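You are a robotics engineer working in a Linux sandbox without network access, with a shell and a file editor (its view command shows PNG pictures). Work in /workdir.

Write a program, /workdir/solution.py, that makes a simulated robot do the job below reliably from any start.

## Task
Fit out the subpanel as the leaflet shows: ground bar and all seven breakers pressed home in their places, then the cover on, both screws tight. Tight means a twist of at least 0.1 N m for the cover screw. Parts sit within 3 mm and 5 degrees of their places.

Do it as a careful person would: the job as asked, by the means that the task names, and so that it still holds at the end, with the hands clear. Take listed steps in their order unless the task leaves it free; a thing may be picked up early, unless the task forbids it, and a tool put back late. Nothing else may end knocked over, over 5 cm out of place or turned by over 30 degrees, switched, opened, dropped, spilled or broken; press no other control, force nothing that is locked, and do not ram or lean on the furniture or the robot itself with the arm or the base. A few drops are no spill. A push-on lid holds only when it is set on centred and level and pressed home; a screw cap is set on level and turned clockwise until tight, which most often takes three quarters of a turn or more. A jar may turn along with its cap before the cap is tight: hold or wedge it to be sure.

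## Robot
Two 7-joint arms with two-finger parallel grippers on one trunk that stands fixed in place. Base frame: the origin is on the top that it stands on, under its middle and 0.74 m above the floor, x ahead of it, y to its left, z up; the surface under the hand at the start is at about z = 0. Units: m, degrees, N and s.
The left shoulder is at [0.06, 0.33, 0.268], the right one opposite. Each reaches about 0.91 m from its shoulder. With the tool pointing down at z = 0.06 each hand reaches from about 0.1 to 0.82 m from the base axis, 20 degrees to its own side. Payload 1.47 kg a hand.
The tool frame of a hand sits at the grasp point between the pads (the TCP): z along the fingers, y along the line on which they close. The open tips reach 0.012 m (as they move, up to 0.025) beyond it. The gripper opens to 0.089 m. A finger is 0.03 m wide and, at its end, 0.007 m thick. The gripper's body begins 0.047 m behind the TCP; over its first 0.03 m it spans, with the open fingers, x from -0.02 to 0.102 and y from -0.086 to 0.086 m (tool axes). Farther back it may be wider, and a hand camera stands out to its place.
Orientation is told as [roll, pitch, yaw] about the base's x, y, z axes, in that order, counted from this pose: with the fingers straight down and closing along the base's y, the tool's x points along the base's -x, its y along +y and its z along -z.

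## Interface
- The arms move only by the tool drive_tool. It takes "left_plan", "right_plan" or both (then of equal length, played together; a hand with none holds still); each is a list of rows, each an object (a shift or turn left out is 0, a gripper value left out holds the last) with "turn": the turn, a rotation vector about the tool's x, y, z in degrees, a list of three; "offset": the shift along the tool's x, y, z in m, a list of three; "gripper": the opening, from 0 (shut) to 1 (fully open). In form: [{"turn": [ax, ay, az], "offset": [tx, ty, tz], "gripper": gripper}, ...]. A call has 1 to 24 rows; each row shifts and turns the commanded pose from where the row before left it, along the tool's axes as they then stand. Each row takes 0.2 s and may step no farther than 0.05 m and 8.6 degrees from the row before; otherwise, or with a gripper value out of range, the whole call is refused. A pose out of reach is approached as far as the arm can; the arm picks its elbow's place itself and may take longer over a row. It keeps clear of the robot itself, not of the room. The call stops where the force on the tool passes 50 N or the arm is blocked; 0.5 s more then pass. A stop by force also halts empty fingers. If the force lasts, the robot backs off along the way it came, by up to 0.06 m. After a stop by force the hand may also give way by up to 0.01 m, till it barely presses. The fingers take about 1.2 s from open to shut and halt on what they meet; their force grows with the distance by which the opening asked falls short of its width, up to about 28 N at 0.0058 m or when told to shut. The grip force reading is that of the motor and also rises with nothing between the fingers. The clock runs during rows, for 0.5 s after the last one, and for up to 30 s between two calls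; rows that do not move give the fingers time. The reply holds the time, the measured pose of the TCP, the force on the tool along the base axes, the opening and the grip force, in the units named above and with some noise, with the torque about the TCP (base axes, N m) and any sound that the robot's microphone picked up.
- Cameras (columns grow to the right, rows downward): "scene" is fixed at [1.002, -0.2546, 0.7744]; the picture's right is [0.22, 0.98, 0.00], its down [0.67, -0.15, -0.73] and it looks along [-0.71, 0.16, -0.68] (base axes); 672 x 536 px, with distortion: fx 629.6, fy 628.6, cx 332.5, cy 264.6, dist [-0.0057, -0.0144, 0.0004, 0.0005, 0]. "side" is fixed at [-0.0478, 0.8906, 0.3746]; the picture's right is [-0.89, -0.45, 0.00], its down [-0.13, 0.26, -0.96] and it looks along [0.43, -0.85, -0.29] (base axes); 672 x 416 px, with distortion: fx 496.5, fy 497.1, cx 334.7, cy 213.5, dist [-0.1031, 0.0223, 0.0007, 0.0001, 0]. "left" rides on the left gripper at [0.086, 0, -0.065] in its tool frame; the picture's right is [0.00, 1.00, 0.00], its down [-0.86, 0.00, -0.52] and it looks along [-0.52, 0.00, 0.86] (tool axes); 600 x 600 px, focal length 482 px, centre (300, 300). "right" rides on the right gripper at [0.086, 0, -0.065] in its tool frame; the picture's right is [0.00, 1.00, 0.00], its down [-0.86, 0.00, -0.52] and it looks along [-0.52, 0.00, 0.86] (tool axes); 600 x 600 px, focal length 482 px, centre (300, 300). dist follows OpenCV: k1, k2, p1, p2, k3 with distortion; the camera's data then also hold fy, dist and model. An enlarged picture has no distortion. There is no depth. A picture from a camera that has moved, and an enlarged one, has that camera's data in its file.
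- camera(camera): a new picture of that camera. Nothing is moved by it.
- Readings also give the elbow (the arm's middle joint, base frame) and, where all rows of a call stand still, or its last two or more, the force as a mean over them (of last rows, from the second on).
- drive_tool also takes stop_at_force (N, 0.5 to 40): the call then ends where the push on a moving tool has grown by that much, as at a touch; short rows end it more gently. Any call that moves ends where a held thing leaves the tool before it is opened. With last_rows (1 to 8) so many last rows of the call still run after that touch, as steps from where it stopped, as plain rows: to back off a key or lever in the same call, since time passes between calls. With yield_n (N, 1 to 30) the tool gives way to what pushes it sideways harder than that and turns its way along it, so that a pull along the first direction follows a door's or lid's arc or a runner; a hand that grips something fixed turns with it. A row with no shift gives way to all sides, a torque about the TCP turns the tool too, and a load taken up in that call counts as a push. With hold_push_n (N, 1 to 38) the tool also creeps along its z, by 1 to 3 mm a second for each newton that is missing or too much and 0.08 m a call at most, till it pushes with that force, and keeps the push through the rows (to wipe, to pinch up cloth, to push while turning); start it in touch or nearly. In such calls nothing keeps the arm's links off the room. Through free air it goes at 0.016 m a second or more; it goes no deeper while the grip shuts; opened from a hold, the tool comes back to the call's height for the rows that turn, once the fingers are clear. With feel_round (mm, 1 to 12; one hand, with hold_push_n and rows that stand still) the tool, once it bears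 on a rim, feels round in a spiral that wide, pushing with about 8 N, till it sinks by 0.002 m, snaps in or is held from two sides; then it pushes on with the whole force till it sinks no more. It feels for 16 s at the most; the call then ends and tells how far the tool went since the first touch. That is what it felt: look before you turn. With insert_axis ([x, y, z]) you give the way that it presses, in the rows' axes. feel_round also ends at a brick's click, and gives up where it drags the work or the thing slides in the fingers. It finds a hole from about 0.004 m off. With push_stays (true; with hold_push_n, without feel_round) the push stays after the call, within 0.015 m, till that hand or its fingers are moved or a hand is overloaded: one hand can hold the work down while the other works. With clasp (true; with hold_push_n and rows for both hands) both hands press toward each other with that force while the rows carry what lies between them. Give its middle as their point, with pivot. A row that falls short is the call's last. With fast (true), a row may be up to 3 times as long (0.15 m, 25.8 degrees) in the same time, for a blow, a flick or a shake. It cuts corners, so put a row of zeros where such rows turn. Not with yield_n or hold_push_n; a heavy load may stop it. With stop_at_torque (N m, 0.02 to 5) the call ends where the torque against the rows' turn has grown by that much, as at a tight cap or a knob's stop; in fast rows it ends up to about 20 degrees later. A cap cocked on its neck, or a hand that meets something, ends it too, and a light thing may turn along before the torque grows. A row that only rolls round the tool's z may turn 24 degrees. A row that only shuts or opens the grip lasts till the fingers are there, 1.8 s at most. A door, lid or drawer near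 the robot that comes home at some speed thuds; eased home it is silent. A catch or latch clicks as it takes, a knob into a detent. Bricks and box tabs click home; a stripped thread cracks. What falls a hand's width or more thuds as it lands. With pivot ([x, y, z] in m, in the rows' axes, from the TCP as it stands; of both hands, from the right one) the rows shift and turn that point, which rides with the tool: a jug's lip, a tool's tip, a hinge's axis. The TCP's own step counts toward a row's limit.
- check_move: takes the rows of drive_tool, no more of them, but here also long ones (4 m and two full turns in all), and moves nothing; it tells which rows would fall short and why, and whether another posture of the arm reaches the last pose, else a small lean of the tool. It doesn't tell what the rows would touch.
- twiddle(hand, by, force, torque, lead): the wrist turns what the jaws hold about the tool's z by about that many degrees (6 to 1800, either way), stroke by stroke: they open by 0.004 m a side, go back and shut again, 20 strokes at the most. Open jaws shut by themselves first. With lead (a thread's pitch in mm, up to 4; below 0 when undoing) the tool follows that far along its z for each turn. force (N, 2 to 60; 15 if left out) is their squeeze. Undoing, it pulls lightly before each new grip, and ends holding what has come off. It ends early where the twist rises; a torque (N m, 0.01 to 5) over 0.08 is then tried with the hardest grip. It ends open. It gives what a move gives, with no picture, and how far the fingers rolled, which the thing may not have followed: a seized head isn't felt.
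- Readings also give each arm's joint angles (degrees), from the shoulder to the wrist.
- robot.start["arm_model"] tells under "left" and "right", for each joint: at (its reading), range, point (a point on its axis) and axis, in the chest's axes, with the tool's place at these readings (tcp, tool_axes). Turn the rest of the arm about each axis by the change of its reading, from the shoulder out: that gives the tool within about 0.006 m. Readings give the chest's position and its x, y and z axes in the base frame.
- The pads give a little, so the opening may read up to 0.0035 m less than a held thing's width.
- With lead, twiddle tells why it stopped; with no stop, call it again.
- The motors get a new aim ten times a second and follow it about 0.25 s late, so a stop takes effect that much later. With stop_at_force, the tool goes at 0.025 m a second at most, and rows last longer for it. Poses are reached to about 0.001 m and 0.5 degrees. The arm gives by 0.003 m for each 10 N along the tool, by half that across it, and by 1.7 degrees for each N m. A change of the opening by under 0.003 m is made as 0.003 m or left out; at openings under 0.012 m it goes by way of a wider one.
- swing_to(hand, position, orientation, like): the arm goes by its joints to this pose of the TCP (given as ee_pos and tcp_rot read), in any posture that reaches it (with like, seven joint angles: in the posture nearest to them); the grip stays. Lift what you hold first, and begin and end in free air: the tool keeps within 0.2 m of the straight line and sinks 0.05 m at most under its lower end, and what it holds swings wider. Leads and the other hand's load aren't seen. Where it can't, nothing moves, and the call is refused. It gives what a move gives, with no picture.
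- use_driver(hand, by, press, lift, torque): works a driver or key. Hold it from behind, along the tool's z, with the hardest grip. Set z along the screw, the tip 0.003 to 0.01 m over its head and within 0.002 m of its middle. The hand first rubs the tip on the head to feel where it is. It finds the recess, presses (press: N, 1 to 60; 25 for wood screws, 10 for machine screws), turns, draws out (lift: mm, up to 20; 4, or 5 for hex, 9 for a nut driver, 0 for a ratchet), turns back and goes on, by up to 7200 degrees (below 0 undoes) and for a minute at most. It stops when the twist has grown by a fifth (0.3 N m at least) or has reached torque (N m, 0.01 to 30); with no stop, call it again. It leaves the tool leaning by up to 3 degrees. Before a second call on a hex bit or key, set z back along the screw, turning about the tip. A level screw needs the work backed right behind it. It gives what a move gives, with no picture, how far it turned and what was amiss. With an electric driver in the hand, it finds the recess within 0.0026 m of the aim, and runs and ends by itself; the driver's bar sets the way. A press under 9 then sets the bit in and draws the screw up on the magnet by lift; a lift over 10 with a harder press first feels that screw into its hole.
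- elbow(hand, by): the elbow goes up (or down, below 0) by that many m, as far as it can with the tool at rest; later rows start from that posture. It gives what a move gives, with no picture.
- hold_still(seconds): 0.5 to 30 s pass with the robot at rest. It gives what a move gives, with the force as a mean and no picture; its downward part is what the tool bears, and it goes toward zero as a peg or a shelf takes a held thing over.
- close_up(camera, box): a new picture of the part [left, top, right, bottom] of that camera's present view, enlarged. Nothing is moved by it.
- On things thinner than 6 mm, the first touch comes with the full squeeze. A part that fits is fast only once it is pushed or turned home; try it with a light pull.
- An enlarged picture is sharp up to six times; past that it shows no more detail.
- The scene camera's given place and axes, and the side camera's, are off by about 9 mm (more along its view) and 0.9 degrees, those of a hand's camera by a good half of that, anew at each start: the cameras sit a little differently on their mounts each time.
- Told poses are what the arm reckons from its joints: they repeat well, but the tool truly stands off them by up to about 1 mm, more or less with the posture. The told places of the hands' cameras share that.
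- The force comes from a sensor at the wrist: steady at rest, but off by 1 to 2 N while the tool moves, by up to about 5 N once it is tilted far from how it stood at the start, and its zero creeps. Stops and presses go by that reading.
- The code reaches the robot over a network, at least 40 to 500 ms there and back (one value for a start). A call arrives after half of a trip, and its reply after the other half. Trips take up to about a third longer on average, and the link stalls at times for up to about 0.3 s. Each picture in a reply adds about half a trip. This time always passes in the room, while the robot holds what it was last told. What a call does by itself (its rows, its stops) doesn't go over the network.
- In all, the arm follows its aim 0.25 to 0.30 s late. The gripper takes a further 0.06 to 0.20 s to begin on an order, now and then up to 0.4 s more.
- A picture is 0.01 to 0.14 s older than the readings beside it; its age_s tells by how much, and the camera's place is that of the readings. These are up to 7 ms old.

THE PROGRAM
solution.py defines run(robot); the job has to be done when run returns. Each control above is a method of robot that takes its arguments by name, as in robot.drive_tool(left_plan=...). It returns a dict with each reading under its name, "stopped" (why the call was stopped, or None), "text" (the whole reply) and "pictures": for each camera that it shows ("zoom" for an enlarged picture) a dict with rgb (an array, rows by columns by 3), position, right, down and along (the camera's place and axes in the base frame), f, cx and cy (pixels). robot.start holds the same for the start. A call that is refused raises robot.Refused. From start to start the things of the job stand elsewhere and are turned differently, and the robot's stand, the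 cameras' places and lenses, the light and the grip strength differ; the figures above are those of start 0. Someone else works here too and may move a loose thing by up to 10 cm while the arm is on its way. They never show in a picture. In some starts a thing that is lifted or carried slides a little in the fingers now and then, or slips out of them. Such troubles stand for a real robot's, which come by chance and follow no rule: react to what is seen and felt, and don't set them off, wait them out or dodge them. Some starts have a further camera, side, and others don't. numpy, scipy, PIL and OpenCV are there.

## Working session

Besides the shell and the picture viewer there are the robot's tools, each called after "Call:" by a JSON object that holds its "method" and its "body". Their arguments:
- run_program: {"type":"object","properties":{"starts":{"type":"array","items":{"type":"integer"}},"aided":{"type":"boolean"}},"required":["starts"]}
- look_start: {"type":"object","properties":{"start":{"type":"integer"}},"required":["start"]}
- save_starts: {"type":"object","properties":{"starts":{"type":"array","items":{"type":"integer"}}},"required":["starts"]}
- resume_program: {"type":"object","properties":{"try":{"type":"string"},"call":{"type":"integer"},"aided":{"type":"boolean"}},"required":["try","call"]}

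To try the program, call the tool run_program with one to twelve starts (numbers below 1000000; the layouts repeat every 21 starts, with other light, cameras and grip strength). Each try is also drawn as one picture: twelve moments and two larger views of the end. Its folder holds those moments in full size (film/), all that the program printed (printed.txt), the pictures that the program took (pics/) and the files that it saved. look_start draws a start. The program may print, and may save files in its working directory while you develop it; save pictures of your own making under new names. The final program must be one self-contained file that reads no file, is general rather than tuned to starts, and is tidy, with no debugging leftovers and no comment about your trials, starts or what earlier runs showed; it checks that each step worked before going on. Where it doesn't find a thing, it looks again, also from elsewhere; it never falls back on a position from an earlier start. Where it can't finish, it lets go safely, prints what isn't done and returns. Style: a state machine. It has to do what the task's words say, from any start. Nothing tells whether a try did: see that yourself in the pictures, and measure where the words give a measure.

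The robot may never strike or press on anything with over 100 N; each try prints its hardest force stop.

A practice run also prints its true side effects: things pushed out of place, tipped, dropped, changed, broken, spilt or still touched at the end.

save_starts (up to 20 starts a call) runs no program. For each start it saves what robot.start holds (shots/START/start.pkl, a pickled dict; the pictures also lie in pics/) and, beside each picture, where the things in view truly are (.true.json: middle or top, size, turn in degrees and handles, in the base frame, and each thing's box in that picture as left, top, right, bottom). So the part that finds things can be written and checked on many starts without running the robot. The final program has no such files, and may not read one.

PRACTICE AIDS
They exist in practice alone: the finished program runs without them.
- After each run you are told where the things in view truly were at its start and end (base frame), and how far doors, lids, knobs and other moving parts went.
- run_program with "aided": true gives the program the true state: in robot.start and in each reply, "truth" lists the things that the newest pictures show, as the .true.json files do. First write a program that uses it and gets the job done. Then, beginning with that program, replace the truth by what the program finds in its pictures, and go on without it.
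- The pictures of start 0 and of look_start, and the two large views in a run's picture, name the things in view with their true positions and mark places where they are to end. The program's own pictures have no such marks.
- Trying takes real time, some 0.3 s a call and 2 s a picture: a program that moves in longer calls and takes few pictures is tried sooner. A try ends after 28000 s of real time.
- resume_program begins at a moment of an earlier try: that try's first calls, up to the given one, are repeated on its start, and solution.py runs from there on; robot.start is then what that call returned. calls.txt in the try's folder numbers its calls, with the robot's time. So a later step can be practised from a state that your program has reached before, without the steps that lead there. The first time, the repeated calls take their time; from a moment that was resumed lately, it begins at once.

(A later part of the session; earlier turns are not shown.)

```bash
cd /workdir/dev/src; cat 56_worker.py 58_plans.py 59_survey.py 30_arm.py
```

```text
# ------------------------------------------------------------------------------------------------
# Handling things
# ------------------------------------------------------------------------------------------------

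SLIDES = [np.eye(4), shift(z=5 * MM), shift(x=5 * MM), shift(x=-5 * MM), shift(z=-5 * MM), shift(z=10 * MM),
          turn("y", 10), turn("y", -10)]


class Worker(Mover):
    """A hand that closes in on things, holds them and lets them go."""

    def __init__(self, link, name):
        super().__init__(link, name)
        self.way_out = None     # the pose to which it draws back from close quarters
        self.holding_at = 0.0

    @property
    def held(self):
        """The pose of the load."""
        return self.tool @ inverse(self.grasp.G)

    def look_at(self, thing):
        """A picture of the thing, enlarged if the thing is small."""
        return self.look(thing.middle, 0.09) if thing.kind == "screw" else self.look()

    def reach(self, target, within, **options):
        """Move straight, and once more if the arm's friction has left it short. Gives the reason of a stop."""
        stopped = self.line(target, **options)
        if not stopped and distance(self.tool, target) > within:
            stopped = self.line(target, **options)
        return stopped

    def move(self, target, within=3 * MM, **options):
        stopped = self.reach(target, within, **options)
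        if stopped or distance(self.tool, target) > 5 * MM:
            raise Setback(f"the {self.name} hand was stopped: {stopped or 'it is out of reach'}")

    def adjust(self, target, within=0.4 * MM):
        """A small move that should touch nothing."""
        if distance(self.tool, target) > 0.035 or angle_between(self.tool, target) > 20:
            raise Setback(f"the {self.name} hand is too far from where it should be")
        self.move(target, within, stop_at_force=12.0)

    def steady(self, target, points, within):
        """The joints come to rest a little off. Move again until these points of the load are over their places."""
        points = apply(inverse(self.grasp.G), points)
        for _ in range(20):
            if np.abs(apply(self.tool, points) - apply(target, points))[:, :2].max() < within:
                break
            self.line(shift(*self.dice.normal(0, 0.2 * MM, 3)) @ target, stop_at_force=12.0)

    def feel(self, target, force=4.0, step=4 * MM):
        """Go gently towards the target until something is touched. Gives the way that is left."""
        self.reach(target, 0.6 * MM, step=step, stop_at_force=force)
        return distance(self.tool, target)

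    def close_in(self, start, target):
        """Go from the start of a straight approach to its end, and remember the way out."""
        self.way_out = self.tool
        self.adjust(start, 2 * MM)
        self.way_out = start
        if self.feel(target) > 2 * MM:
            raise Setback(f"something is in the way of the {self.name} hand")

    def back_out(self):
        way_out, self.way_out = self.way_out, None
        if way_out is not None:
            self.move(way_out)

    def close_on(self, thing, grasp):
        """Close with full force, but no farther: if the thing slips, the fingers should not catch it by a corner."""
        self.grip(grasp.width - grasp.slack - 3.5 * MM)
        if abs(self.opening - grasp.width) > grasp.slack:
            closed_to = self.opening
            self.grip(grasp.opening)
            raise Setback(f"the {self.name} hand has missed the {thing.name} and closed to {closed_to / MM:.0f} mm")
        self.load, self.grasp, self.holding_at = thing, grasp, self.opening

    def still_holds(self):
        return self.opening > max(self.holding_at - 4 * MM, 2 * MM)

    def let_go(self):
        """Open and draw back. Gives the thing that was held."""
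        thing, grasp = self.load, self.grasp
        thing.T = self.held
        self.load = self.grasp = None
        self.grip(grasp.opening)
        self.back_out()
        return thing

    def locate_load(self, shot):
        """The load's pose by a picture. It is sought farther off only if it is not where it should be."""
        thing, shape = self.load, self.load.shape
        if not self.still_holds():
            raise Setback(f"the {thing.name} has left the {self.name} hand")
        pads = self.tool @ shift(z=tip_reach(self.opening) - 5 * MM)
        skew = 3.0 if thing.kind == "screw" else 0.6
        others = [self.world.panel.solid]
        if thing.kind == "screw" and (shot.hand is not self or self.opening < 8 * MM):
            return self.held        # too little of it shows
        thing.T, share = fit(shape, self.held, [shot], spread(1, 1, 1, skew, 1.5, skew), pads, NEAR, others)
        needed = max(share + 0.12, 0.55)
        for slide in SLIDES if share < 0.75 else ():
            start = pads @ slide @ inverse(pads) @ self.held
            T, found = fit(shape, start, [shot], spread(3, 1, 3, skew, 5, skew), pads, WIDE, others)
            if found > needed:
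                thing.T, share, needed = T, found, found + 0.03
        if share < 0.35:
            thing.T = self.held
        elif share > 0.6:
            thing.settle([shot], others)
        return thing.T

    def measure_grasp(self, viewer=None):
        """See, by its own camera or by the viewer's, how the load sits between the fingers. Gives the picture."""
        self.load.T = self.held
        shot = (viewer or self).look_at(self.load)
        self.grasp = self.grasp._replace(G=inverse(self.locate_load(shot)) @ self.tool)
        return shot

    def press(self, until):
        """Push along the tool, harder if need be, until that many snaps have been heard. Then ease off."""
        for force in (30.0, 38.0, 38.0):
            self.drive([{}] * 8, hold_push_n=force)
            if self.link.snaps >= until:
                break
        self.drive([{}] * 6, hold_push_n=2.0)


# ------------------------------------------------------------------------------------------------
# Choosing how to pick a thing up, and where the hands meet to pass it on
# ------------------------------------------------------------------------------------------------

HOVER = 0.06        # how far from a grasp the hand stops for its last look
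APPROACH = 0.085    # and how far above a seat


class Plan(NamedTuple):
    cost: float
    hand: Mover
    grasp: Grasp
    posture: np.ndarray
    seat: np.ndarray = None


def cheapest(plans, what):
    best = min(plans, key=lambda plan: plan.cost, default=None)
    if best is None or not np.isfinite(best.cost):
        raise Setback(f"there is no way to {what}")
    return best


def ways_to_seat(hand, step, grasps):
    """Plans that bring a part, held in one of these grasps, to its seat."""
    options = [(grasp, step.seat @ step.entry @ turn("z", yaw)) for grasp in grasps for yaw in step.yaws]
    targets, room = np.array([hand.world.panel.T @ seat @ grasp.G for grasp, seat in options]), hand.room(floor=0)
    postures, strains = hand.postures(raised(targets, APPROACH), room, targets)
    gaps = Solids([hand.world.panel.solid]).gap_to_boxes(targets, hand_boxes(grasps[0].width))[:, 2:].min(1)
    return [Plan(grasp.cost + strain, hand, grasp, q, seat)
            for (grasp, seat), strain, q, gap in zip(options, strains, postures, gaps) if np.isfinite(strain) and gap > 0]


class Handling:
    """For one step: the grasps in which each hand can fit the part, and those from which it can take one."""

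    def __init__(self, step, hands, fitters):
        self.holds, self.finals, self.vices = HOLDS[step.kind], {}, {}
        for hand in hands:
            plans = ways_to_seat(hand, step, self.holds.final) if hand in fitters else []
            best = {id(plan.grasp): plan for plan in sorted(plans, key=lambda plan: -plan.cost)}.values()
            self.finals[hand] = [plan.grasp._replace(cost=plan.cost) for plan in best]
            self.vices[hand] = [grasp for grasp in self.holds.others if beside(grasp, self.finals[hand])]

    def onward(self, hand, grasp):
        """The grasps that the partner may take next, and the handovers that are then still to come."""
        finals = beside(grasp, self.finals[hand.partner])
        if finals:
            return finals, 0
        fitter = hand if self.finals[hand] else hand.partner
        return beside(grasp, self.vices[fitter]), 1 if fitter is hand else 2

    def effort(self, hand, grasp):
        """The cost of all that lies between this grasp and the seat."""
        for final in self.finals[hand]:
            if final.G is grasp.G:
                return final.cost
        grasps, more = self.onward(hand, grasp)
        return grasp.cost + (1.3 * (1 + more) + min(grasp.cost for grasp in grasps) + 0.5 * more if grasps else 8)


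def ways_to_pick(hand, thing, clutter, handling):
    """Plans for the grasps that the hand can lower onto the thing."""
    room, litter = hand.room(floor=-0.05, without=thing), Solids([(np.eye(4), clutter)])
    options = []
    for grasp in handling.holds.final + handling.holds.others:
        T = thing.T @ grasp.G
        lean = tilt_of(T @ DOWN)
        if lean > 47 or apply(T, corners_of(finger_boxes(grasp.width)))[..., 2].min() < 0.6 * MM:
            continue
        effort = None
        for narrow in (0.0, 0.006):
            tried = grasp._replace(play=grasp.play - narrow)
            boxes = hand_boxes(tried.opening)
            gap = room.gap_to_boxes(np.array([T, raised(T, HOVER / 2), raised(T, HOVER)]), boxes).min()
            if gap > 1.5 * MM:
                effort = effort or handling.effort(hand, grasp)
                tight = 250 * (narrow + max(0.008 - gap, 0)) + 5 * (litter.gap_to_boxes(T[None], boxes).min() < 1.5 * MM)
                options.append((effort + lean / 20 + tight, tried))
    if not options:
        return []
    targets = np.array([thing.T @ grasp.G for _, grasp in options])
    postures, strains = hand.postures(raised(targets, HOVER), hand.room(floor=0), targets)
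    return [Plan(cost + strain, hand, grasp, q) for (cost, grasp), strain, q in zip(options, strains, postures)]


def plan_meeting(giver, taker, grasps):
    """The giver's posture and the taker's plan for passing the load on with one of these grasps."""
    world, dice, count = giver.world, giver.dice, 30000
    giver_room, taker_room = giver.room(), taker.room()
    choice = dice.integers(len(grasps), size=count)
    places = np.tile(np.eye(4), (count, 1, 1))
    places[:, :3, :3] = Rotation.random(count, dice).as_matrix()
    places[:, :3, 3] = dice.uniform((0.2, -0.3, 0.12), (0.45, 0.3, 0.3), (count, 3))
    gives, takes = places @ giver.grasp.G, places @ np.array([grasp.G for grasp in grasps])[choice]

    # Should the load slip, it had better fall a short way, and onto the bench beside the panel.
    aside = np.abs(apply(inverse(world.panel.T), places[:, :3, 3])[:, 1])
    cost = np.array([grasp.cost for grasp in grasps])[choice] + 5 * places[:, 2, 3] + 2 * ((aside < 0.19) | (aside > 0.42))
    rough = cost.copy()
    for hand, T in ((giver, gives), (taker, takes)):
        wrist = T[:, :3, 3] - 0.25 * T[:, :3, 2]
        rough += 8 * np.linalg.norm(wrist - (0.33, 0.75 * hand.arm.shoulder[1], 0.36), axis=1)
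    keep = np.argsort(rough)[:1000]
    gaps = np.minimum(giver.hand_gap(gives[keep], giver_room), taker.hand_gap(takes[keep], taker_room, OPEN))
    keep = keep[gaps > MARGIN / 2][:120]
    gives, takes, back = gives[keep], takes[keep], shift(z=-HOVER)
    giving, giver_strain = giver.postures(gives, giver_room, gives @ back)
    taking, taker_strain = taker.postures(takes @ back, taker_room, takes)
    cost = cost[keep] + giver_strain + taker_strain
    for k in np.argsort(cost)[:np.isfinite(cost).sum()]:
        closed_in = taker.arm.solve(takes[k:k + 1], taking[k:k + 1])[0]
        if min(taker.arm_gap(closed_in, Solids(giver.body(giving[k])))[0],
               giver.arm_gap(giving[k:k + 1], Solids(taker.body(closed_in[0])))[0]) > MARGIN / 2:
            return giving[k], Plan(cost[k], taker, grasps[choice[keep[k]]], taking[k])
    raise Setback("the hands find no place to meet")


def places_to_set_down(hand):
    """Poses of the tool, with postures above them, that lay the load down in the open; the best first."""
    world, shape, G = hand.world, hand.load.shape, hand.grasp.G
    upright = (turn("z", 180) @ DOWN @ inverse(G))
    upright = shift(*-apply(upright, shape.middle)) @ upright
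    upright = raised(upright, -min(apply(upright, corners_of(shape.boxes))[..., 2].min(),
                                   apply(upright @ G, corners_of(finger_boxes(hand.opening)))[..., 2].min()))
    lies = [T for T in (shape.resting(up) for up in shape.ups) if tilt_of(T @ G @ DOWN) < 55]
    lying = min(lies, key=lambda T: tilt_of(T @ G @ DOWN), default=upright)
    low, high = world.work_area()
    spots = np.mgrid[0.2:0.56:0.03, low[1] + 0.1:high[1] - 0.1:0.03, 0.03:0.04].reshape(3, -1).T
    room = hand.room(floor=-0.2)
    cost = 4 * np.linalg.norm(spots - hand.tool[:3, 3], axis=1) + 60 * np.maximum(0.09 + shape.radius - room.gap_to_points(spots), 0)
    places = []
    while len(places) < 6 and np.isfinite(cost.min()):
        spot = spots[cost.argmin()]
        cost[np.linalg.norm(spots - spot, axis=1) < 0.05] = np.inf
        targets = np.array([shift(*spot[:2]) @ turn("z", yaw) @ lying @ G for yaw in range(0, 360, 30)])
        postures, strains = hand.postures(raised(targets, HOVER + 0.02), room, targets)
        strains[hand.hand_gap(targets, room, hand.grasp.opening) < 0.01] = np.inf
        if np.isfinite(strains.min()):
            places.append((targets[strains.argmin()], postures[strains.argmin()]))
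    return places


# ------------------------------------------------------------------------------------------------
# Looking round
# ------------------------------------------------------------------------------------------------

def go_and_see(hands, target, away, **options):
    """Bring the camera that gets there best to a view of the target. Gives its hand, or None."""
    views = [(*hand.viewpoint(np.asarray(target, float), away, **options), hand) for hand in hands]
    for cost, posture, hand in sorted(views, key=lambda view: view[0]):
        with contextlib.suppress(Refusal):
            if np.isfinite(cost):
                hand.travel(posture)
                return hand
    return None


class Survey:
    """Pictures of the work area, each taken where most is still unseen, beginning near `first`."""

    def __init__(self, world, hands, first=None):
        self.world, self.hands, self.shots = world, hands, []
        low, high = world.work_area()
        grid = np.mgrid[low[0]:high[0]:0.03, low[1]:high[1]:0.03].reshape(2, -1).T
        self.points = np.c_[grid, np.full(len(grid), 4 * MM)]
        self.near = np.abs(grid[:, None] - grid).max(-1) < 0.2
        self.need = np.ones(len(grid))
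        if first is not None:
            self.need += 20 * (np.linalg.norm(grid - first[:2], axis=1) < 0.13)

    def extend(self):
        """Take the next picture. False once there is no more to see."""
        blockers = Solids(self.world.blockers())
        above = self.points + np.arange(0, 0.27, 0.03)[:, None, None] * (0, 0, 1)
        self.need[blockers.gap_to_points(above).min(0) < 8 * MM] = 0
        while True:
            gain = self.near @ self.need
            if gain.max() < 6:
                return False
            group = self.near[gain.argmax()] & (self.need > 0)
            target = np.average(self.points[group], axis=0, weights=self.need[group])
            self.need[group] *= 0.4
            hand = go_and_see(self.hands, target, 0.45, wanted=self.points[group])
            if hand:
                self.shots.append(hand.look())
                self.need[self.shots[-1].sees(self.points, blockers, 25)] = 0
                return True


CALIBRATION_VIEWS = (((0, 0, 0), 0.40, 180, 0), ((0, -0.07, 0), 0.36, 200, -10), ((-0.015, 0.06, 0), 0.34, 180, 25),
                     ((0, 0, 0), 0.36, 90, -5), ((0, 0, 0), 0.34, -100, 35))       # target, distance, yaw, slant


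def views_of_panel(hand):
    """Pictures of the panel from different sides, slants and distances."""
    panel, shots = hand.world.panel.T, []
    ahead = heading(panel[:3, 3] - hand.arm.shoulder)
    for target, away, yaw, slant in CALIBRATION_VIEWS:
        if go_and_see([hand], apply(panel, target), away, slants=slant + np.array([0, 12, -12, 24]),
                      yaws=ahead + yaw + np.array([0, 15, -15])):
            shots.append(hand.look())
    return shots


# ------------------------------------------------------------------------------------------------
# Arm kinematics, for many postures at once. Joint angles are in radians.
# ------------------------------------------------------------------------------------------------

FOLDING = np.radians([0, 0, 0, 5, 0, 0, 0])     # the elbow may fold right up to its limit


def skew(v):
    return np.array([[0, -v[2], v[1]], [v[2], 0, -v[0]], [-v[1], v[0], 0]])


class Arm:
    def __init__(self, name, start):
        model = start["arm_model"][name]
        chest = pose(np.array(start["chest axes"], float).T, start["chest position"])
        self.name = name
        self.reference = np.radians(model["at"])
        self.limits = np.radians(model["range"])
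        self.points = apply(chest, model["point"])
        self.axes = np.array(model["axis"]) @ chest[:3, :3].T
        self.axes /= np.linalg.norm(self.axes, axis=1, keepdims=True)
        self.skews = np.array([skew(axis) for axis in self.axes])
        self.tool = chest @ pose(Rotation.from_matrix(np.array(model["tool_axes"]).T).as_matrix(), model["tcp"])
        self.shoulder = self.points[0]
        self.handed = np.sign(self.axes[0, 2])
        self.ball_link, self.ball_centre, self.ball_radius = self._balls()

    def _balls(self):
        """Balls that enclose the links from the shoulder to the flange."""
        shoulder, _, upper, elbow, wrist, _, flange = self.points
        forearm = wrist + self.axes[4] * ((elbow - wrist) @ self.axes[4])
        knuckle = flange + self.axes[6] * ((wrist - flange) @ self.axes[6])
        balls = [(1, shoulder + share * (upper - shoulder), 0.075) for share in (0.0, 0.35, 0.7)]
        balls += [(2, elbow, 0.095)]
        balls += [(3, forearm + share * (wrist - forearm), 0.062) for share in (0.1, 0.33, 0.56, 0.78)]
        balls += [(4, wrist, 0.07), (5, knuckle, 0.058), (5, (knuckle + flange) / 2, 0.052)]
        return tuple(np.array(column) for column in zip(*balls))

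    def _links(self, q):
        """Rotation and shift of each link from the reference posture."""
        change = q - self.reference
        R, p = np.broadcast_to(np.eye(3), (len(q), 3, 3)), np.zeros((len(q), 3))
        rotations, shifts = [], []
        for K, point, angle in zip(self.skews, self.points, change.T):
            own = np.eye(3) + np.sin(angle)[:, None, None] * K + (1 - np.cos(angle))[:, None, None] * (K @ K)
            turned = R @ own
            R, p = turned, p + R @ point - turned @ point
            rotations.append(R)
            shifts.append(p)
        return np.stack(rotations, 1), np.stack(shifts, 1)

    def _tool_of(self, R, p):
        T = np.tile(np.eye(4), (len(R), 1, 1))
        T[:, :3, :3] = R[:, 6] @ self.tool[:3, :3]
        T[:, :3, 3] = R[:, 6] @ self.tool[:3, 3] + p[:, 6]
        return T

    def layout(self, q):
        """The tool's poses and the centres of the arm's balls."""
        R, p = self._links(q)
        balls = np.einsum("nkij,kj->nki", R[:, self.ball_link], self.ball_centre) + p[:, self.ball_link]
        return self._tool_of(R, p), balls

    def solve(self, targets, q, rounds=25):
        """Damped least squares from the postures q. Gives the postures and which of them got there."""
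        low, high = self.limits.T
        for step in range(rounds + 1):
            R, p = self._links(q)
            T = self._tool_of(R, p)
            twist = Rotation.from_matrix(targets[:, :3, :3] @ T[:, :3, :3].transpose(0, 2, 1)).as_rotvec()
            error = np.hstack([targets[:, :3, 3] - T[:, :3, 3], 0.25 * twist])
            size = np.linalg.norm(error, axis=1)
            if step == rounds or size.max() < 1e-4:
                return q, size < 5e-4
            axes = np.einsum("nkij,kj->nki", R, self.axes)
            points = np.einsum("nkij,kj->nki", R, self.points) + p
            J = np.concatenate([np.cross(axes, T[:, None, :3, 3] - points), 0.25 * axes], axis=2)
            damping = (1e-5 + 0.05 * size ** 2)[:, None, None] * np.eye(6)
            move = (J @ np.linalg.solve(J.transpose(0, 2, 1) @ J + damping, error[..., None]))[..., 0]
            move *= np.minimum(1, 0.5 / np.maximum(np.abs(move).max(1, keepdims=True), 1e-9))
            q = q + move
            q[:, ::2] = (q[:, ::2] + np.pi) % (2 * np.pi) - np.pi
            q[:, 1::2] = np.clip(q[:, 1::2], low[1::2], high[1::2])

    def seeds(self, targets, swivel, flipped=False):
        """Elbow-up postures that nearly reach the targets, with the upper arm rolled by `swivel`."""
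        upper, fore = 0.2977, 0.3512
        wrist = targets[:, :3, 3] - 0.247 * targets[:, :3, 2] - self.shoulder
        out = np.maximum(np.hypot(wrist[:, 0], wrist[:, 1]) + 0.06 * targets[:, 2, 2], 0.05)
        span = np.clip(np.hypot(out, wrist[:, 2]), 0.12, 0.63)
        bend = np.arccos((upper ** 2 + fore ** 2 - span ** 2) / (2 * upper * fore))
        lift = np.arccos((upper ** 2 + span ** 2 - fore ** 2) / (2 * upper * span))
        q = np.zeros((len(targets), 7))
        q[:, 0] = np.arctan2(wrist[:, 1], wrist[:, 0]) - swivel
        q[:, 1] = np.pi / 2 - np.arctan2(wrist[:, 2], out) - lift - 0.177
        q[:, 2] = swivel
        q[:, 3] = np.pi + 0.4 - bend
        forearm = (Rotation.from_euler("ZYZ", q[:, :3]) * Rotation.from_rotvec(q[:, 3:4] * (0, 1, 0))).as_matrix()
        rest = forearm.transpose(0, 2, 1) @ targets[:, :3, :3] * (-1, -1, 1)
        q[:, 4] = np.arctan2(rest[:, 1, 2], rest[:, 0, 2])
        q[:, 5] = np.arccos(np.clip(rest[:, 2, 2], -1, 1))
        q[:, 6] = np.arctan2(rest[:, 2, 1], -rest[:, 2, 0])
        if flipped:
            q[:, 4:] = q[:, 4:] * (1, -1, 1) + (np.pi, 0, np.pi)
        q[:, ::2] = (q[:, ::2] * self.handed + np.pi) % (2 * np.pi) - np.pi
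        return q

    def strain(self, q):
        """How awkward postures are: twisted, near a limit or near a singularity. Infinite if unusable."""
        room = np.degrees(np.minimum(q - self.limits[:, 0], self.limits[:, 1] - q + FOLDING)).min(1)
        back, elbow, wrist = np.degrees([-q[:, 1], q[:, 3], np.abs(q[:, 5])])
        cost = (0.25 * q[:, 2] ** 2 + 0.2 * q[:, 4] ** 2 + 0.03 * q[:, 6] ** 2 + 0.5 * (q[:, 5] < 0)
                + (np.maximum(25 - room, 0) / 15) ** 2 + (np.maximum(60 - elbow, 0) / 20) ** 2
                + (np.maximum(25 - wrist, 0) / 15) ** 2 + (np.maximum(back - 50, 0) / 10) ** 2)
        return np.where((room > 6) & (elbow > 33) & (wrist > 8), cost, np.inf)
```

```bash
cd /workdir/dev; cat src/42_search.py; cat trace.py build.sh lg.sh
```

```text
# ------------------------------------------------------------------------------------------------
# Searching pictures for things
# ------------------------------------------------------------------------------------------------

class TopView:
    """A level grid over an area ([low, high] in x and y), onto which pictures are laid."""

    def __init__(self, area, height, cell):
        self.origin, self.cell = np.r_[area[0], height], cell
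        self.size = tuple(np.round((np.asarray(area[1]) - area[0]) / cell).astype(int).tolist())

    def points(self, columns, rows):
        return self.origin + self.cell * np.stack([columns, rows, 0 * rows], -1)

    def lay(self, shot, image, blockers):
        """The image on the grid, and where on it no blocker is in front or behind."""
        camera = shot.camera
        lens = np.array([[shot.focal, 0, shot.centre[0] - 0.5], [0, shot.focal, shot.centre[1] - 0.5], [0, 0, 1]])
        grid = np.array([(self.cell, 0, 0), (0, self.cell, 0), self.origin - camera[:3, 3]]).T
        image = blurred(image, 0.4 * self.cell * shot.focal / max(camera[2, 3] - self.origin[2], 0.1))
        laid = cv2.warpPerspective(image, lens @ camera[:3, :3].T @ grid, self.size,
                                   flags=cv2.INTER_LINEAR | cv2.WARP_INVERSE_MAP, borderMode=cv2.BORDER_REPLICATE)
        stride = max(4 * MM / self.cell, 1.0)
        probes = self.points(*np.meshgrid(*(np.linspace(0, n - 1, int(n / stride)) for n in self.size)))
        pixels = shot.project(probes)
        seen = shot.inside(pixels, 4)
        seen[seen] = shot.sees(shot.on_level(pixels[seen], 0.5 * MM), blockers)
        return laid, cv2.resize(seen.astype(np.float32), self.size) > 0.9


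def screw_outline():
    """Its ends count most, as they tell a screw from a piece of a screwdriver's shaft."""
    corner = np.array([(-12, -2.5), (8, -2.5), (7.7, -5.2), (12, -5.2), (12, 5.2), (7.7, 5.2), (8, 2.5), (-12, 2.5)])
    corner = np.c_[corner, np.full(8, 5.5)] * MM
    spacings = np.array([2, 1, 2, 1.2, 2, 1, 2, 0.6]) * MM
    return np.vstack([line_marks(a, b, spacing, np.cross((0, 0, 1), b - a) / np.linalg.norm(b - a))
                      for a, b, spacing in zip(corner, np.roll(corner, -1, 0), spacings)])


class Outline(NamedTuple):
    """How a kind of thing is told from above."""
    marks: np.ndarray       # its level edges, with the way to the side where `feature` is higher
    cell: float
    yaws: range
    least: float            # the score from which a match counts
    lies: tuple = ()        # (axis upward, added yaw) of the poses that are then fitted and compared
    feature: str = "cool"


OUTLINES = {
    "panel": Outline(rectangle_marks(-82, 82, -135, 135, 58, 10, 1), 5 * MM, range(0, 180, 3), 0.6),
    "cover": Outline(np.vstack([rectangle_marks(-86, 86, -139, 139, 2, 10, 1),
                                rectangle_marks(-21.7, 21.7, -112.5, 112.5, 2, 10, -1)]), 5 * MM, range(0, 180, 3), 0.45,
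                     (("+z", 0), ("+z", 180))),
    "bar": Outline(rectangle_marks(-7, 7, -55, 55, 13, 4, 1), 2.5 * MM, range(0, 180, 4), 0.65,
                   (("+z", 0), ("-z", 0), ("+x", 0), ("-x", 0))),
    "screw": Outline(screw_outline(), 1.2 * MM, range(0, 360, 10), 0.6),
    "leaflet": Outline(line_marks((0, -0.21, 0), (0, 0.21, 0), 8 * MM, (1, 0, 0)), 5 * MM, range(-30, 31), 0.75),
    "block": Outline(np.vstack([rectangle_marks(-45, 45, -16, 16, 14, 5, 1), circle_marks(-22, 0, 14, 3.5, 12, -1),
                                circle_marks(22, 0, 14, 3.5, 12, -1)]), 2 * MM, range(0, 180, 5), 0.55, (), "bright"),
}


def match_outline(outline, shots, area, blockers, count):
    """The best places, as (score, x, y, yaw), where the pictures show this outline."""
    marks, cell = outline.marks, outline.cell
    reach = int(np.linalg.norm(marks[:, :2], axis=1).max() / cell) + 2
    view = TopView(area + [[-reach * cell], [reach * cell]], marks[0, 2], cell)
    total, views = 0, 0
    for shot in shots:
        laid, seen = view.lay(shot, getattr(shot, outline.feature), blockers)
        slope = np.dstack(np.gradient(blurred(laid, 0.7))[::-1])
        total += seen[..., None] * slope / np.sqrt((slope ** 2).sum(-1, keepdims=True) + 0.03 ** 2)
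        views += seen[..., None]
    field = (total / np.maximum(views, 1)).astype(np.float32)
    best, best_yaw = -1.0, 0
    for yaw in outline.yaws:
        spin = turn("z", yaw)[:2, :2].T
        columns, rows = np.round(marks[:, :2] @ spin / cell).astype(int).T + reach
        kernel = np.zeros((2 * reach + 1, 2 * reach + 1, 2), np.float32)
        np.add.at(kernel, (rows, columns), marks[:, 6:8] @ spin / len(marks))
        score = cv2.matchTemplate(field, kernel, cv2.TM_CCORR)
        best, best_yaw = np.maximum(score, best), np.where(score > best, yaw, best_yaw)
    found = []
    while len(found) < count and best.max() > outline.least:
        row, column = np.unravel_index(best.argmax(), best.shape)
        x, y, _ = view.points(column + reach, row + reach)
        found.append((float(best[row, column]), x, y, float(best_yaw[row, column])))
        cv2.circle(best, (int(column), int(row)), reach, -1.0, -1)
    return found


def ramp(value, width):
    return np.clip(value / width, -1, 1)


def breaker_evidence(shot, colour):
    """For each pixel, from -1 to 1: is it a breaker's dark body, and is it a cap of this colour?"""
    red, green, blue = np.moveaxis(shot.level, -1, 0)
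    tests = {"red": (red - green - 0.55, 0.5 - green + blue), "yellow": (2 * green - red - blue - 0.45, red - green + 0.1),
             "blue": (blue - red - 0.38, blue - green - 0.12), "green": (green - red - 0.22, green - blue - 0.1)}
    cap = ramp(np.minimum(*tests[colour]), 0.1)
    body = ramp(shot.inky - np.percentile(shot.inky[::4, ::4], 25) - 0.75, 0.35)
    return np.dstack([np.minimum(body, -cap), cap])


def silhouette(shape, T, shot, view, origin, size):
    """Where a breaker's dark parts and its cap would show on a patch of the grid."""
    mask = np.zeros((size, size, 2), np.float32)
    corners = shot.on_level(shot.project(apply(T, corners_of(shape.boxes))), view.origin[2])
    corners = np.round(16 * ((corners - view.origin)[..., :2] / view.cell - origin)).astype(np.int32)
    eye_height = (shot.camera[:3, 3] - T[:3, 3]) @ T[:3, 2]
    for k in np.argsort(-np.abs(np.clip(eye_height, *shape.boxes[:, :, 2].T) - eye_height)):
        cv2.fillConvexPoly(mask, cv2.convexHull(corners[k]), (0, 1) if k == 1 else (1, 0), shift=4)
    return mask


def agreement(colour, T, shots, blockers):
    """From -1 to 1: how well the pictures' colours bear out a breaker at this pose."""
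    shape = SHAPES[colour]
    middle = apply(T, shape.middle)
    view = TopView(middle[:2] + [[-0.07], [0.07]], middle[2], 1 * MM)
    total, area = np.zeros(2), np.zeros(2)
    for shot in shots:
        laid, seen = view.lay(shot, breaker_evidence(shot, colour), blockers)
        mask = silhouette(shape, T, shot, view, 0, len(laid)) * seen[..., None]
        total += (mask * laid).sum((0, 1))
        area += mask.sum((0, 1))
    return total / np.maximum(area, 300)


def rough_breakers(colour, cap, shot, blockers, count=3):
    """The resting poses that best explain the colours round a cap seen at this place."""
    shape, size, slack = SHAPES[colour], 72, 6
    view = TopView(cap[:2] + [[-0.084], [0.084]], cap[2], 2 * MM)
    laid, seen = view.lay(shot, breaker_evidence(shot, colour), blockers)
    laid = laid * seen[..., None] * np.float32((1, 3))
    found = []
    for up, yaws in (("-y", 360), ("+z", 180), ("+x", 360)):
        lies = []
        for yaw in range(0, yaws, 10):
            T = shape.resting(up, yaw=yaw)
            centre = apply(T, shape.boxes[1].mean(0))
            T = shift(*shot.on_level(shot.project(cap), centre[2]) - centre) @ T
            scores = cv2.matchTemplate(laid, silhouette(shape, T, shot, view, slack, size), cv2.TM_CCORR)
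            _, score, _, place = cv2.minMaxLoc(scores)
            lies.append((score, shift(*(np.array(place) - slack) * view.cell) @ T))
        found += [lie for k, lie in enumerate(lies) if lie[0] >= max(lies[k - 1][0], lies[(k + 1) % len(lies)][0])]
    return [T for _, T in sorted(found, key=lambda lie: -lie[0])[:count]]


def find_breakers(colour, shots, area, others):
    """The poses of the breakers of this colour that rest in the area."""
    shape, blockers = SHAPES[colour], Solids(others)
    view = TopView(area, 0.025, 2 * MM)
    caps = []
    for shot in shots:
        laid, seen = view.lay(shot, breaker_evidence(shot, colour)[..., 1], blockers)
        _, _, stats, centres = cv2.connectedComponentsWithStats(np.uint8(seen & (laid > 0)))
        caps += [(view.points(*centre), shot) for cells, centre in zip(stats[1:, 4], centres[1:]) if 60 < cells < 1500]
    found = []
    for cap, shot in sorted(caps, key=lambda c: np.linalg.norm(c[1].project(c[0]) - c[1].size / 2)):
        if Solids([(T, shape.boxes) for T in found]).hide(shot.on_level(shot.project(cap[None]), 0), shot.camera[:3, 3])[0]:
            continue
        witnesses = [s for s in shots if s.sees(cap[None], blockers)[0]]
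        fits = [fit(shape, T, witnesses, others=others, radii=NEAR) for T in rough_breakers(colour, cap, shot, blockers)]
        T, share = max(fits, key=lambda result: result[1])
        colours = agreement(colour, T, witnesses, blockers)
        if share + colours.min() / 2 > 0.62:
            found.append(T)
    return found


def search(kind, shots, area, others, count=1):
    """The things of this kind that the pictures show in the area, the clearest first."""
    shape, outline = SHAPES[kind], OUTLINES.get(kind)
    if outline is None:
        poses = find_breakers(kind, shots, area, others)
    else:
        poses = []
        for _, x, y, yaw in match_outline(outline, shots, area, Solids(others), count + 2 * bool(outline.lies)):
            lies = [shape.resting(up, x, y, yaw + more) for up, more in outline.lies]
            T, share = best_fit(shape, lies, shots, others) if lies else (shape.resting("+z", x, y, yaw), 1.0)
            if share > outline.least:
                poses.append(T)
    things = [Thing(kind, T) for T in poses[:count]]
    for thing in things:
        thing.settle(shots, others)
    return things


def clutter_near(place, shot, known):
    """Boxes round whatever the picture shows near this place that is neither bench nor a known thing."""
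    view = TopView(place[:2] + [[-0.11], [0.11]], 1 * MM, 2 * MM)
    laid, seen = view.lay(shot, np.dstack([shot.inky, shot.level[..., 0] - shot.bright, shot.bright]), Solids(known))
    seen = cv2.erode(np.uint8(seen), np.ones((5, 5)))
    if not seen.any():
        return []
    inky, redness, bright = np.moveaxis(laid - np.median(laid[seen > 0], axis=0), -1, 0)
    foreign = seen * np.uint8((inky > 0.6) | ((redness > 0.35) & (bright > -0.8)))
    _, labels, stats, _ = cv2.connectedComponentsWithStats(foreign)
    foreign *= stats[labels, 4] > 18
    thick = cv2.morphologyEx(foreign, cv2.MORPH_OPEN, np.ones((7, 7)))
    boxes = []
    for mask, height in ((foreign - thick, 0.013), (thick, 0.033)):
        for row, cells in enumerate(np.maximum(mask[0::2], mask[1::2])):
            for first, last in np.flatnonzero(np.diff(np.r_[0, cells, 0])).reshape(-1, 2):
                corners = view.points(np.array([first, last]) - 0.5, 2 * row + np.array([-0.5, 1.5]))
                boxes.append(np.c_[corners[:, :2], (0, height)])
    return boxes

# ======================= dev tracing =======================
import pickle,time,os,traceback,sys,warnings
warnings.simplefilter('ignore')
np.set_printoptions(suppress=True,linewidth=200,precision=1)
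_LOG=open('log.txt','w'); _J={}; _N=[0]; _SHOTS=[]; _print=print
def pstr(T): return f"{T[:3,3]*1000} r{Rotation.from_matrix(T[:3,:3]).as_euler('xyz',degrees=True)}"
def log(*a): _print(*a,file=_LOG,flush=True)
def print(*a):
    log('>>',*a)
    if str(a[0]).startswith(('Not done','The subpanel')): _print(*a)
_call=Link.call
def call(self,control,**a):
    _N[0]+=1
    try: r=_call(self,control,**a)
    except Setback as e: log('   REFUSED',_N[0],control,{k:np.round(v,3).tolist() if k!='hand' else v for k,v in a.items() if 'plan' not in k},str(e)[:200],self.readings['left_joint angles'],self.readings['right_joint angles']); raise
    extra=[l for l in r['text'].split('\n') if l and not l.startswith(('left_','right_','chest','time_s','left joints','right joints','stops so far'))]
    if control not in('camera','close_up') and (extra or r.get('stopped')):
        h=a.get('hand') or ('left' if 'left_plan' in a else 'right')
        log(f'   [{_N[0]}]',control,h,{k:v for k,v in a.items() if 'plan' not in k and k not in('hand','position','orientation','like')},extra,'F',r.get(h+'_wrist_force'),'z',r.get(h+'_ee_pos',[0]*3)[2],'o',r.get(h+'_opening'))
    if 'truth' in r and control=='camera': _J.setdefault('all',[]).extend(dict(t,call=_N[0]) for t in r['truth'])
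    return r
Link.call=call
_look=Hand.look
def look(self,*a,**k):
    s=_look(self,*a,**k); s.no=len(_SHOTS); s.call=_N[0]
    _SHOTS.append(dict(call=_N[0],f=s.focal,cx=s.centre[0],cy=s.centre[1],tool=s.tool,opening=self.opening,robot=(s.robot.axes,s.robot.centre,s.robot.half),hand=self.name,mount=self.mount.copy(),zoom=bool(a))); return s
Hand.look=look
_fit=fit; _FITS=[]
def fit(shape,T,shots,*a,**k):
    T2,sh=_fit(shape,T,shots,*a,**k); who=sys._getframe(1).f_code.co_name
    if who=='best_fit': who=sys._getframe(2).f_code.co_name
    if who=='<listcomp>' and sys._getframe(3).f_code.co_name=='refresh': who='refresh'
    if who not in('panel_as_seen','<listcomp>','<genexpr>','calibrate','search','find_breakers'):
        kind=next((n for n,s in SHAPES.items() if s is shape),'panel+'); m=shape.middle
        log(f'   fit {who} {kind} pic{shots[0].call} share {sh:.2f} d{(apply(T2,m)-apply(T,m))*1000} a{angle_between(T,T2):.1f}')
        _FITS.append((shots[0].call,kind,T,T2,who))
    return T2,sh
_cal=calibrate
def calibrate(hand,*a,**k):
    P,sh=_cal(hand,*a,**k); log('   calib',hand.name,pstr(P),round(sh,2),pstr(inverse(CAMERA_MOUNT)@hand.mount)); return P,sh
def _wrap(cls,name,text):
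    f=getattr(cls,name)
    def g(self,*a,**k):
        r=f(self,*a,**k); log('  ',name,text(self,r,*a)); return r
    setattr(cls,name,g)
_wrap(Worker,'feel',lambda s,r,*a:f"{s.name} left {(a[0]-s.tool)[:3,3]*1000} a{angle_between(a[0],s.tool):.1f} F{s.reading('wrist_force')}")
_wrap(Hand,'line',lambda s,r,*a:f"{s.name} left {(a[0]-s.tool)[:3,3]*1000} a{angle_between(a[0],s.tool):.1f}")
_wrap(Worker,'press',lambda s,r,*a:f"{s.link.snaps} z{s.tool[2,3]*1000:.1f} F{s.reading('wrist_force')}")
_wrap(Worker,'close_on',lambda s,r,t,g:f"{s.name} {t.kind} {s.opening*1000:.1f}/{g.width*1000:.1f} at {s.tool[:3,3]*1000} lean {tilt_of(s.tool@DOWN):.0f} G {pstr(g.G)} F{s.reading('wrist_force')}")
_wrap(Worker,'locate_load',lambda s,r,*a:f"{s.name} by {a[0].hand.name} d{(apply(inverse(s.tool)@r,s.load.shape.middle)-apply(inverse(s.grasp.G),s.load.shape.middle))*1000} a{angle_between(r,s.held):.1f} trust {s.load.trust:.1f}")
_wrap(Job,'take_stock',lambda s,r,k,*a:f"{k} {[(t.middle*1000).round().tolist()+[round(float(t.trust),1)] for t in s.world.all_of(k)]}")
_sw=Hand.swing
def swing(self,q):
    _sw(self,q)
    if np.abs(self.q-q).max()>.45: log('   swing off',self.name,np.degrees(q).round(),np.degrees(self.q-q).round())
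Hand.swing=swing
_he=hole_error
def hole_error(T,s):
    r=_he(T,s); log('   hole_error',(apply(T,HOLES)-apply(s,HOLES))[:,:2].ravel()*1000); return r
def _snapshot(job):
    return dict(steps=len(job.steps),untightened=[next(i for i,t in enumerate(STEPS) if t is s) for s in job.untightened],
      panel=job.world.panel and (job.world.panel.T,job.world.panel.shape.boxes,job.world.panel.shape.marks),leaflet=job.world.leaflet and job.world.leaflet.T,
      loose=[(t.kind,t.T,t.trust,t is job.target) for t in job.world.loose],fitters=[h.name for h in job.fitters],seating=job.seating and (job.seating.hand.name,tuple(job.seating.grasp),job.seating.posture,job.seating.seat),let_go_at=job.let_go_at,correction=job.correction,last_seen=job.last_seen,due=job.due-job.link.snaps,
      target=job.target and (job.target.kind,job.target.T,job.target.trust),clutter=job.clutter,readings={k:v for k,v in job.hands[0].link.readings.items() if k not in('pictures','truth')},
      hands=[(h.mount,h.load and (h.load.kind,h.load.T,h.load.trust),h.grasp and tuple(h.grasp),h.holding_at,h.way_out,None) for h in job.hands])
def _restore(job,d):
    def th(k,T,tr): t=Thing(k,T); t.trust=tr; return t
    W=job.world; job.steps=STEPS[len(STEPS)-d['steps']:]; job.untightened=[STEPS[i] for i in d['untightened']]
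    W.panel=Thing('panel',d['panel'][0]); W.panel.shape=Shape(d['panel'][1],[d['panel'][2]]); W.leaflet=Thing('leaflet',d['leaflet'])
    job.target=d['target'] and th(*d['target']); job.clutter=d['clutter']; job.let_go_at=d.get('let_go_at'); job.correction=d.get('correction'); job.last_seen=d.get('last_seen'); job.due=d.get('due',1)
    W.loose=[job.target if tg else th(k,T,tr) for k,T,tr,tg in d['loose']]
    job.fitters=[h for h in job.hands if h.name in d['fitters']]
    st=d.get('seating'); job.seating=st and Plan(0,next(h for h in job.hands if h.name==st[0]),Grasp(*st[1]),st[2],st[3])
    if job.steps: job.handling=Handling(job.step,job.hands,job.fitters)
    for h,(m,l,g,at,wo,aim) in zip(job.hands,d['hands']):
        h.mount=m; h.load=l and job.target; h.grasp=g and Grasp(*g); h.holding_at=at; h.way_out=wo
    job.resume=job.choose
_SNAP={}
def _state(name):
    f=getattr(Job,name)
    def g(self):
        log(f"{name} call {_N[0]} t {self.hands[0].link.readings['time_s']:.0f} cpu {time.process_time():.0f}")
        _SNAP[_N[0]]=(name,_snapshot(self)); pickle.dump(_SNAP,open('snap.pkl','wb')); pickle.dump((_SHOTS,_FITS,_J.get('truth')),open('trace.pkl','wb'))
        if DEV.get('stop') and DEV['stop'](self,name): raise KeyboardInterrupt
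        if self.setbacks>DEV.get('setbacks',99): raise KeyboardInterrupt
        return f(self)
    setattr(Job,name,g)
for _n in 'find_panel survey calibrate choose search inspect pick regrip set_down carry seat_breaker seat_bar press_home seat_cover seat_screw check check_cover shift_cover tighten finish recover give_up'.split()+[n for n in vars(Job) if n.startswith('state_')]:
    if hasattr(Job,_n): _state(_n)
def dropper(job,k,count=4):
    rng=np.random.default_rng(k+int(os.getcwd().split('start')[-1])); regrip=job.regrip; drops=[]
    def state():
        if len(STEPS)-len(job.steps)<k: return regrip()
        h=job.holder; th=h.load; W=job.world; cov=W.all_of('cover'); oncover=bool(cov) and len(drops)%3==2
        base=cov[0].T if oncover else W.panel.T
        for _ in range(200):
            place=apply(base,(rng.uniform(-.06,.06),rng.uniform(-.11,.11),0))*(1,1,0)+(0,0,rng.uniform(.15,.26))
            T=turn('z',rng.uniform(0,360))@turn('y',rng.uniform(0,30 if th.kind=='cover' else 80))@turn('z',rng.uniform(0,360))@DOWN
            T=shift(*place-apply(T@inverse(h.grasp.G),th.shape.middle))@T; room=h.room(); q,c=h.postures([T],room)
            if c[0]<3 and h.hand_gap(T[None],room)[0]>.025: break
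        else: raise KeyboardInterrupt
        h.travel(q[0]); h.load=h.grasp=None; h.grip(OPEN); h.rest(1.5); first=_N[0]; centre=base[:3,3]*(1,1,0)+(0,0,.02); calls=[]; seen={}
        def see(target,away,**o):
            v=go_and_see(job.fitters,target,away,**o)
            if v: calls.append(v.look().call)
        see(centre,.4)
        for y in (0,90,180,270): see(centre,.33,slants=(28,20,36),yaws=(y,y+25,y-25))
        name={'red':'red double breaker','cover':'steel cover','screw':'cover screw'}.get(th.kind,th.name)
        far=list(calls); known=[t.middle for t in W.loose]+[d['truth'] for d in drops if d['truth'] is not None]+[apply(W.panel.T@s.seat,SHAPES[s.kind].middle) for s in STEPS[:k]]
        return_truth=[np.array(t['centre']) for t in _J.get('all',[]) if t['name']==name and t['call']>first and min([np.linalg.norm(np.array(t['centre'])-m) for m in known]+[1])>.008]
        truth=min(return_truth,key=lambda p:np.linalg.norm(p-place),default=None)
        if truth is not None:
            for y in (0,120,240): see(truth,.36 if th.kind=='cover' else .22,slants=(22,10,31,0),yaws=(y,y+30,y-30))
        drops.append(dict(kind=th.kind,place=place,truth=truth,far=far,near=calls[len(far):],oncover=oncover,snap=max(_SNAP))); log('>> drop',drops[-1]); pickle.dump(drops,open('drops.pkl','wb'))
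        job.steps.pop(0); job.missed=[]; job.setbacks=0
        if len(drops)>=count or not job.steps or th.kind=='cover': raise KeyboardInterrupt
        return job.choose
    job.regrip=state
def run(robot):
    if DEV.get('resume'):
        d,c=DEV['resume']; robot.start.update({k:v for k,v in pickle.load(open(f'/workdir/runs/{d}/start.pkl','rb')).items() if k not in robot.start or k=='pictures'})
    pickle.dump(dict(robot.start),open('start.pkl','wb'))
    job=Job(robot)
    if DEV.get('resume'):
        name,snap=pickle.load(open(f'/workdir/runs/{d}/snap.pkl','rb'))[c]; _restore(job,snap); _N[0]=c
        job.find_panel=getattr(job,DEV.get('state',name))
    if DEV.get('hook'): DEV['hook'](job)
    n=int(os.getcwd().split('start')[-1].split('_')[0])
    if n in DEV.get('drop',{}): dropper(job,DEV['drop'][n])
    try: job.run()
    except KeyboardInterrupt: _print('dev stop')
    except Exception: log(traceback.format_exc()); raise
    finally: pickle.dump((_SHOTS,_FITS,_J.get('truth')),open('trace.pkl','wb'))
#!/bin/bash
# build.sh            -> final file;  build.sh "dict(...)" -> traced dev file
cd /workdir/dev
cat src/*.py > ../solution.py
if [ -n "$1" ]; then echo "DEV=$1" >> ../solution.py; cat trace.py >> ../solution.py; fi
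python -m pyflakes ../solution.py 2>/dev/null; python -c "import ast;ast.parse(open('/workdir/solution.py').read())"
#!/bin/bash
# lg.sh run [from-regex] : compact log
sed -n "/${2:-^choose}/,\$p" /workdir/runs/$1/log.txt | grep -v "fit locate_load\|fit refresh\|^   line\|^recover\|^choose\|^inspect" | sed 's/the commanded pose.*//; s/the force on the tool changed by as much as was asked/force/; s/drive_tool//; s/ cpu .*//' | cut -c1-190
```

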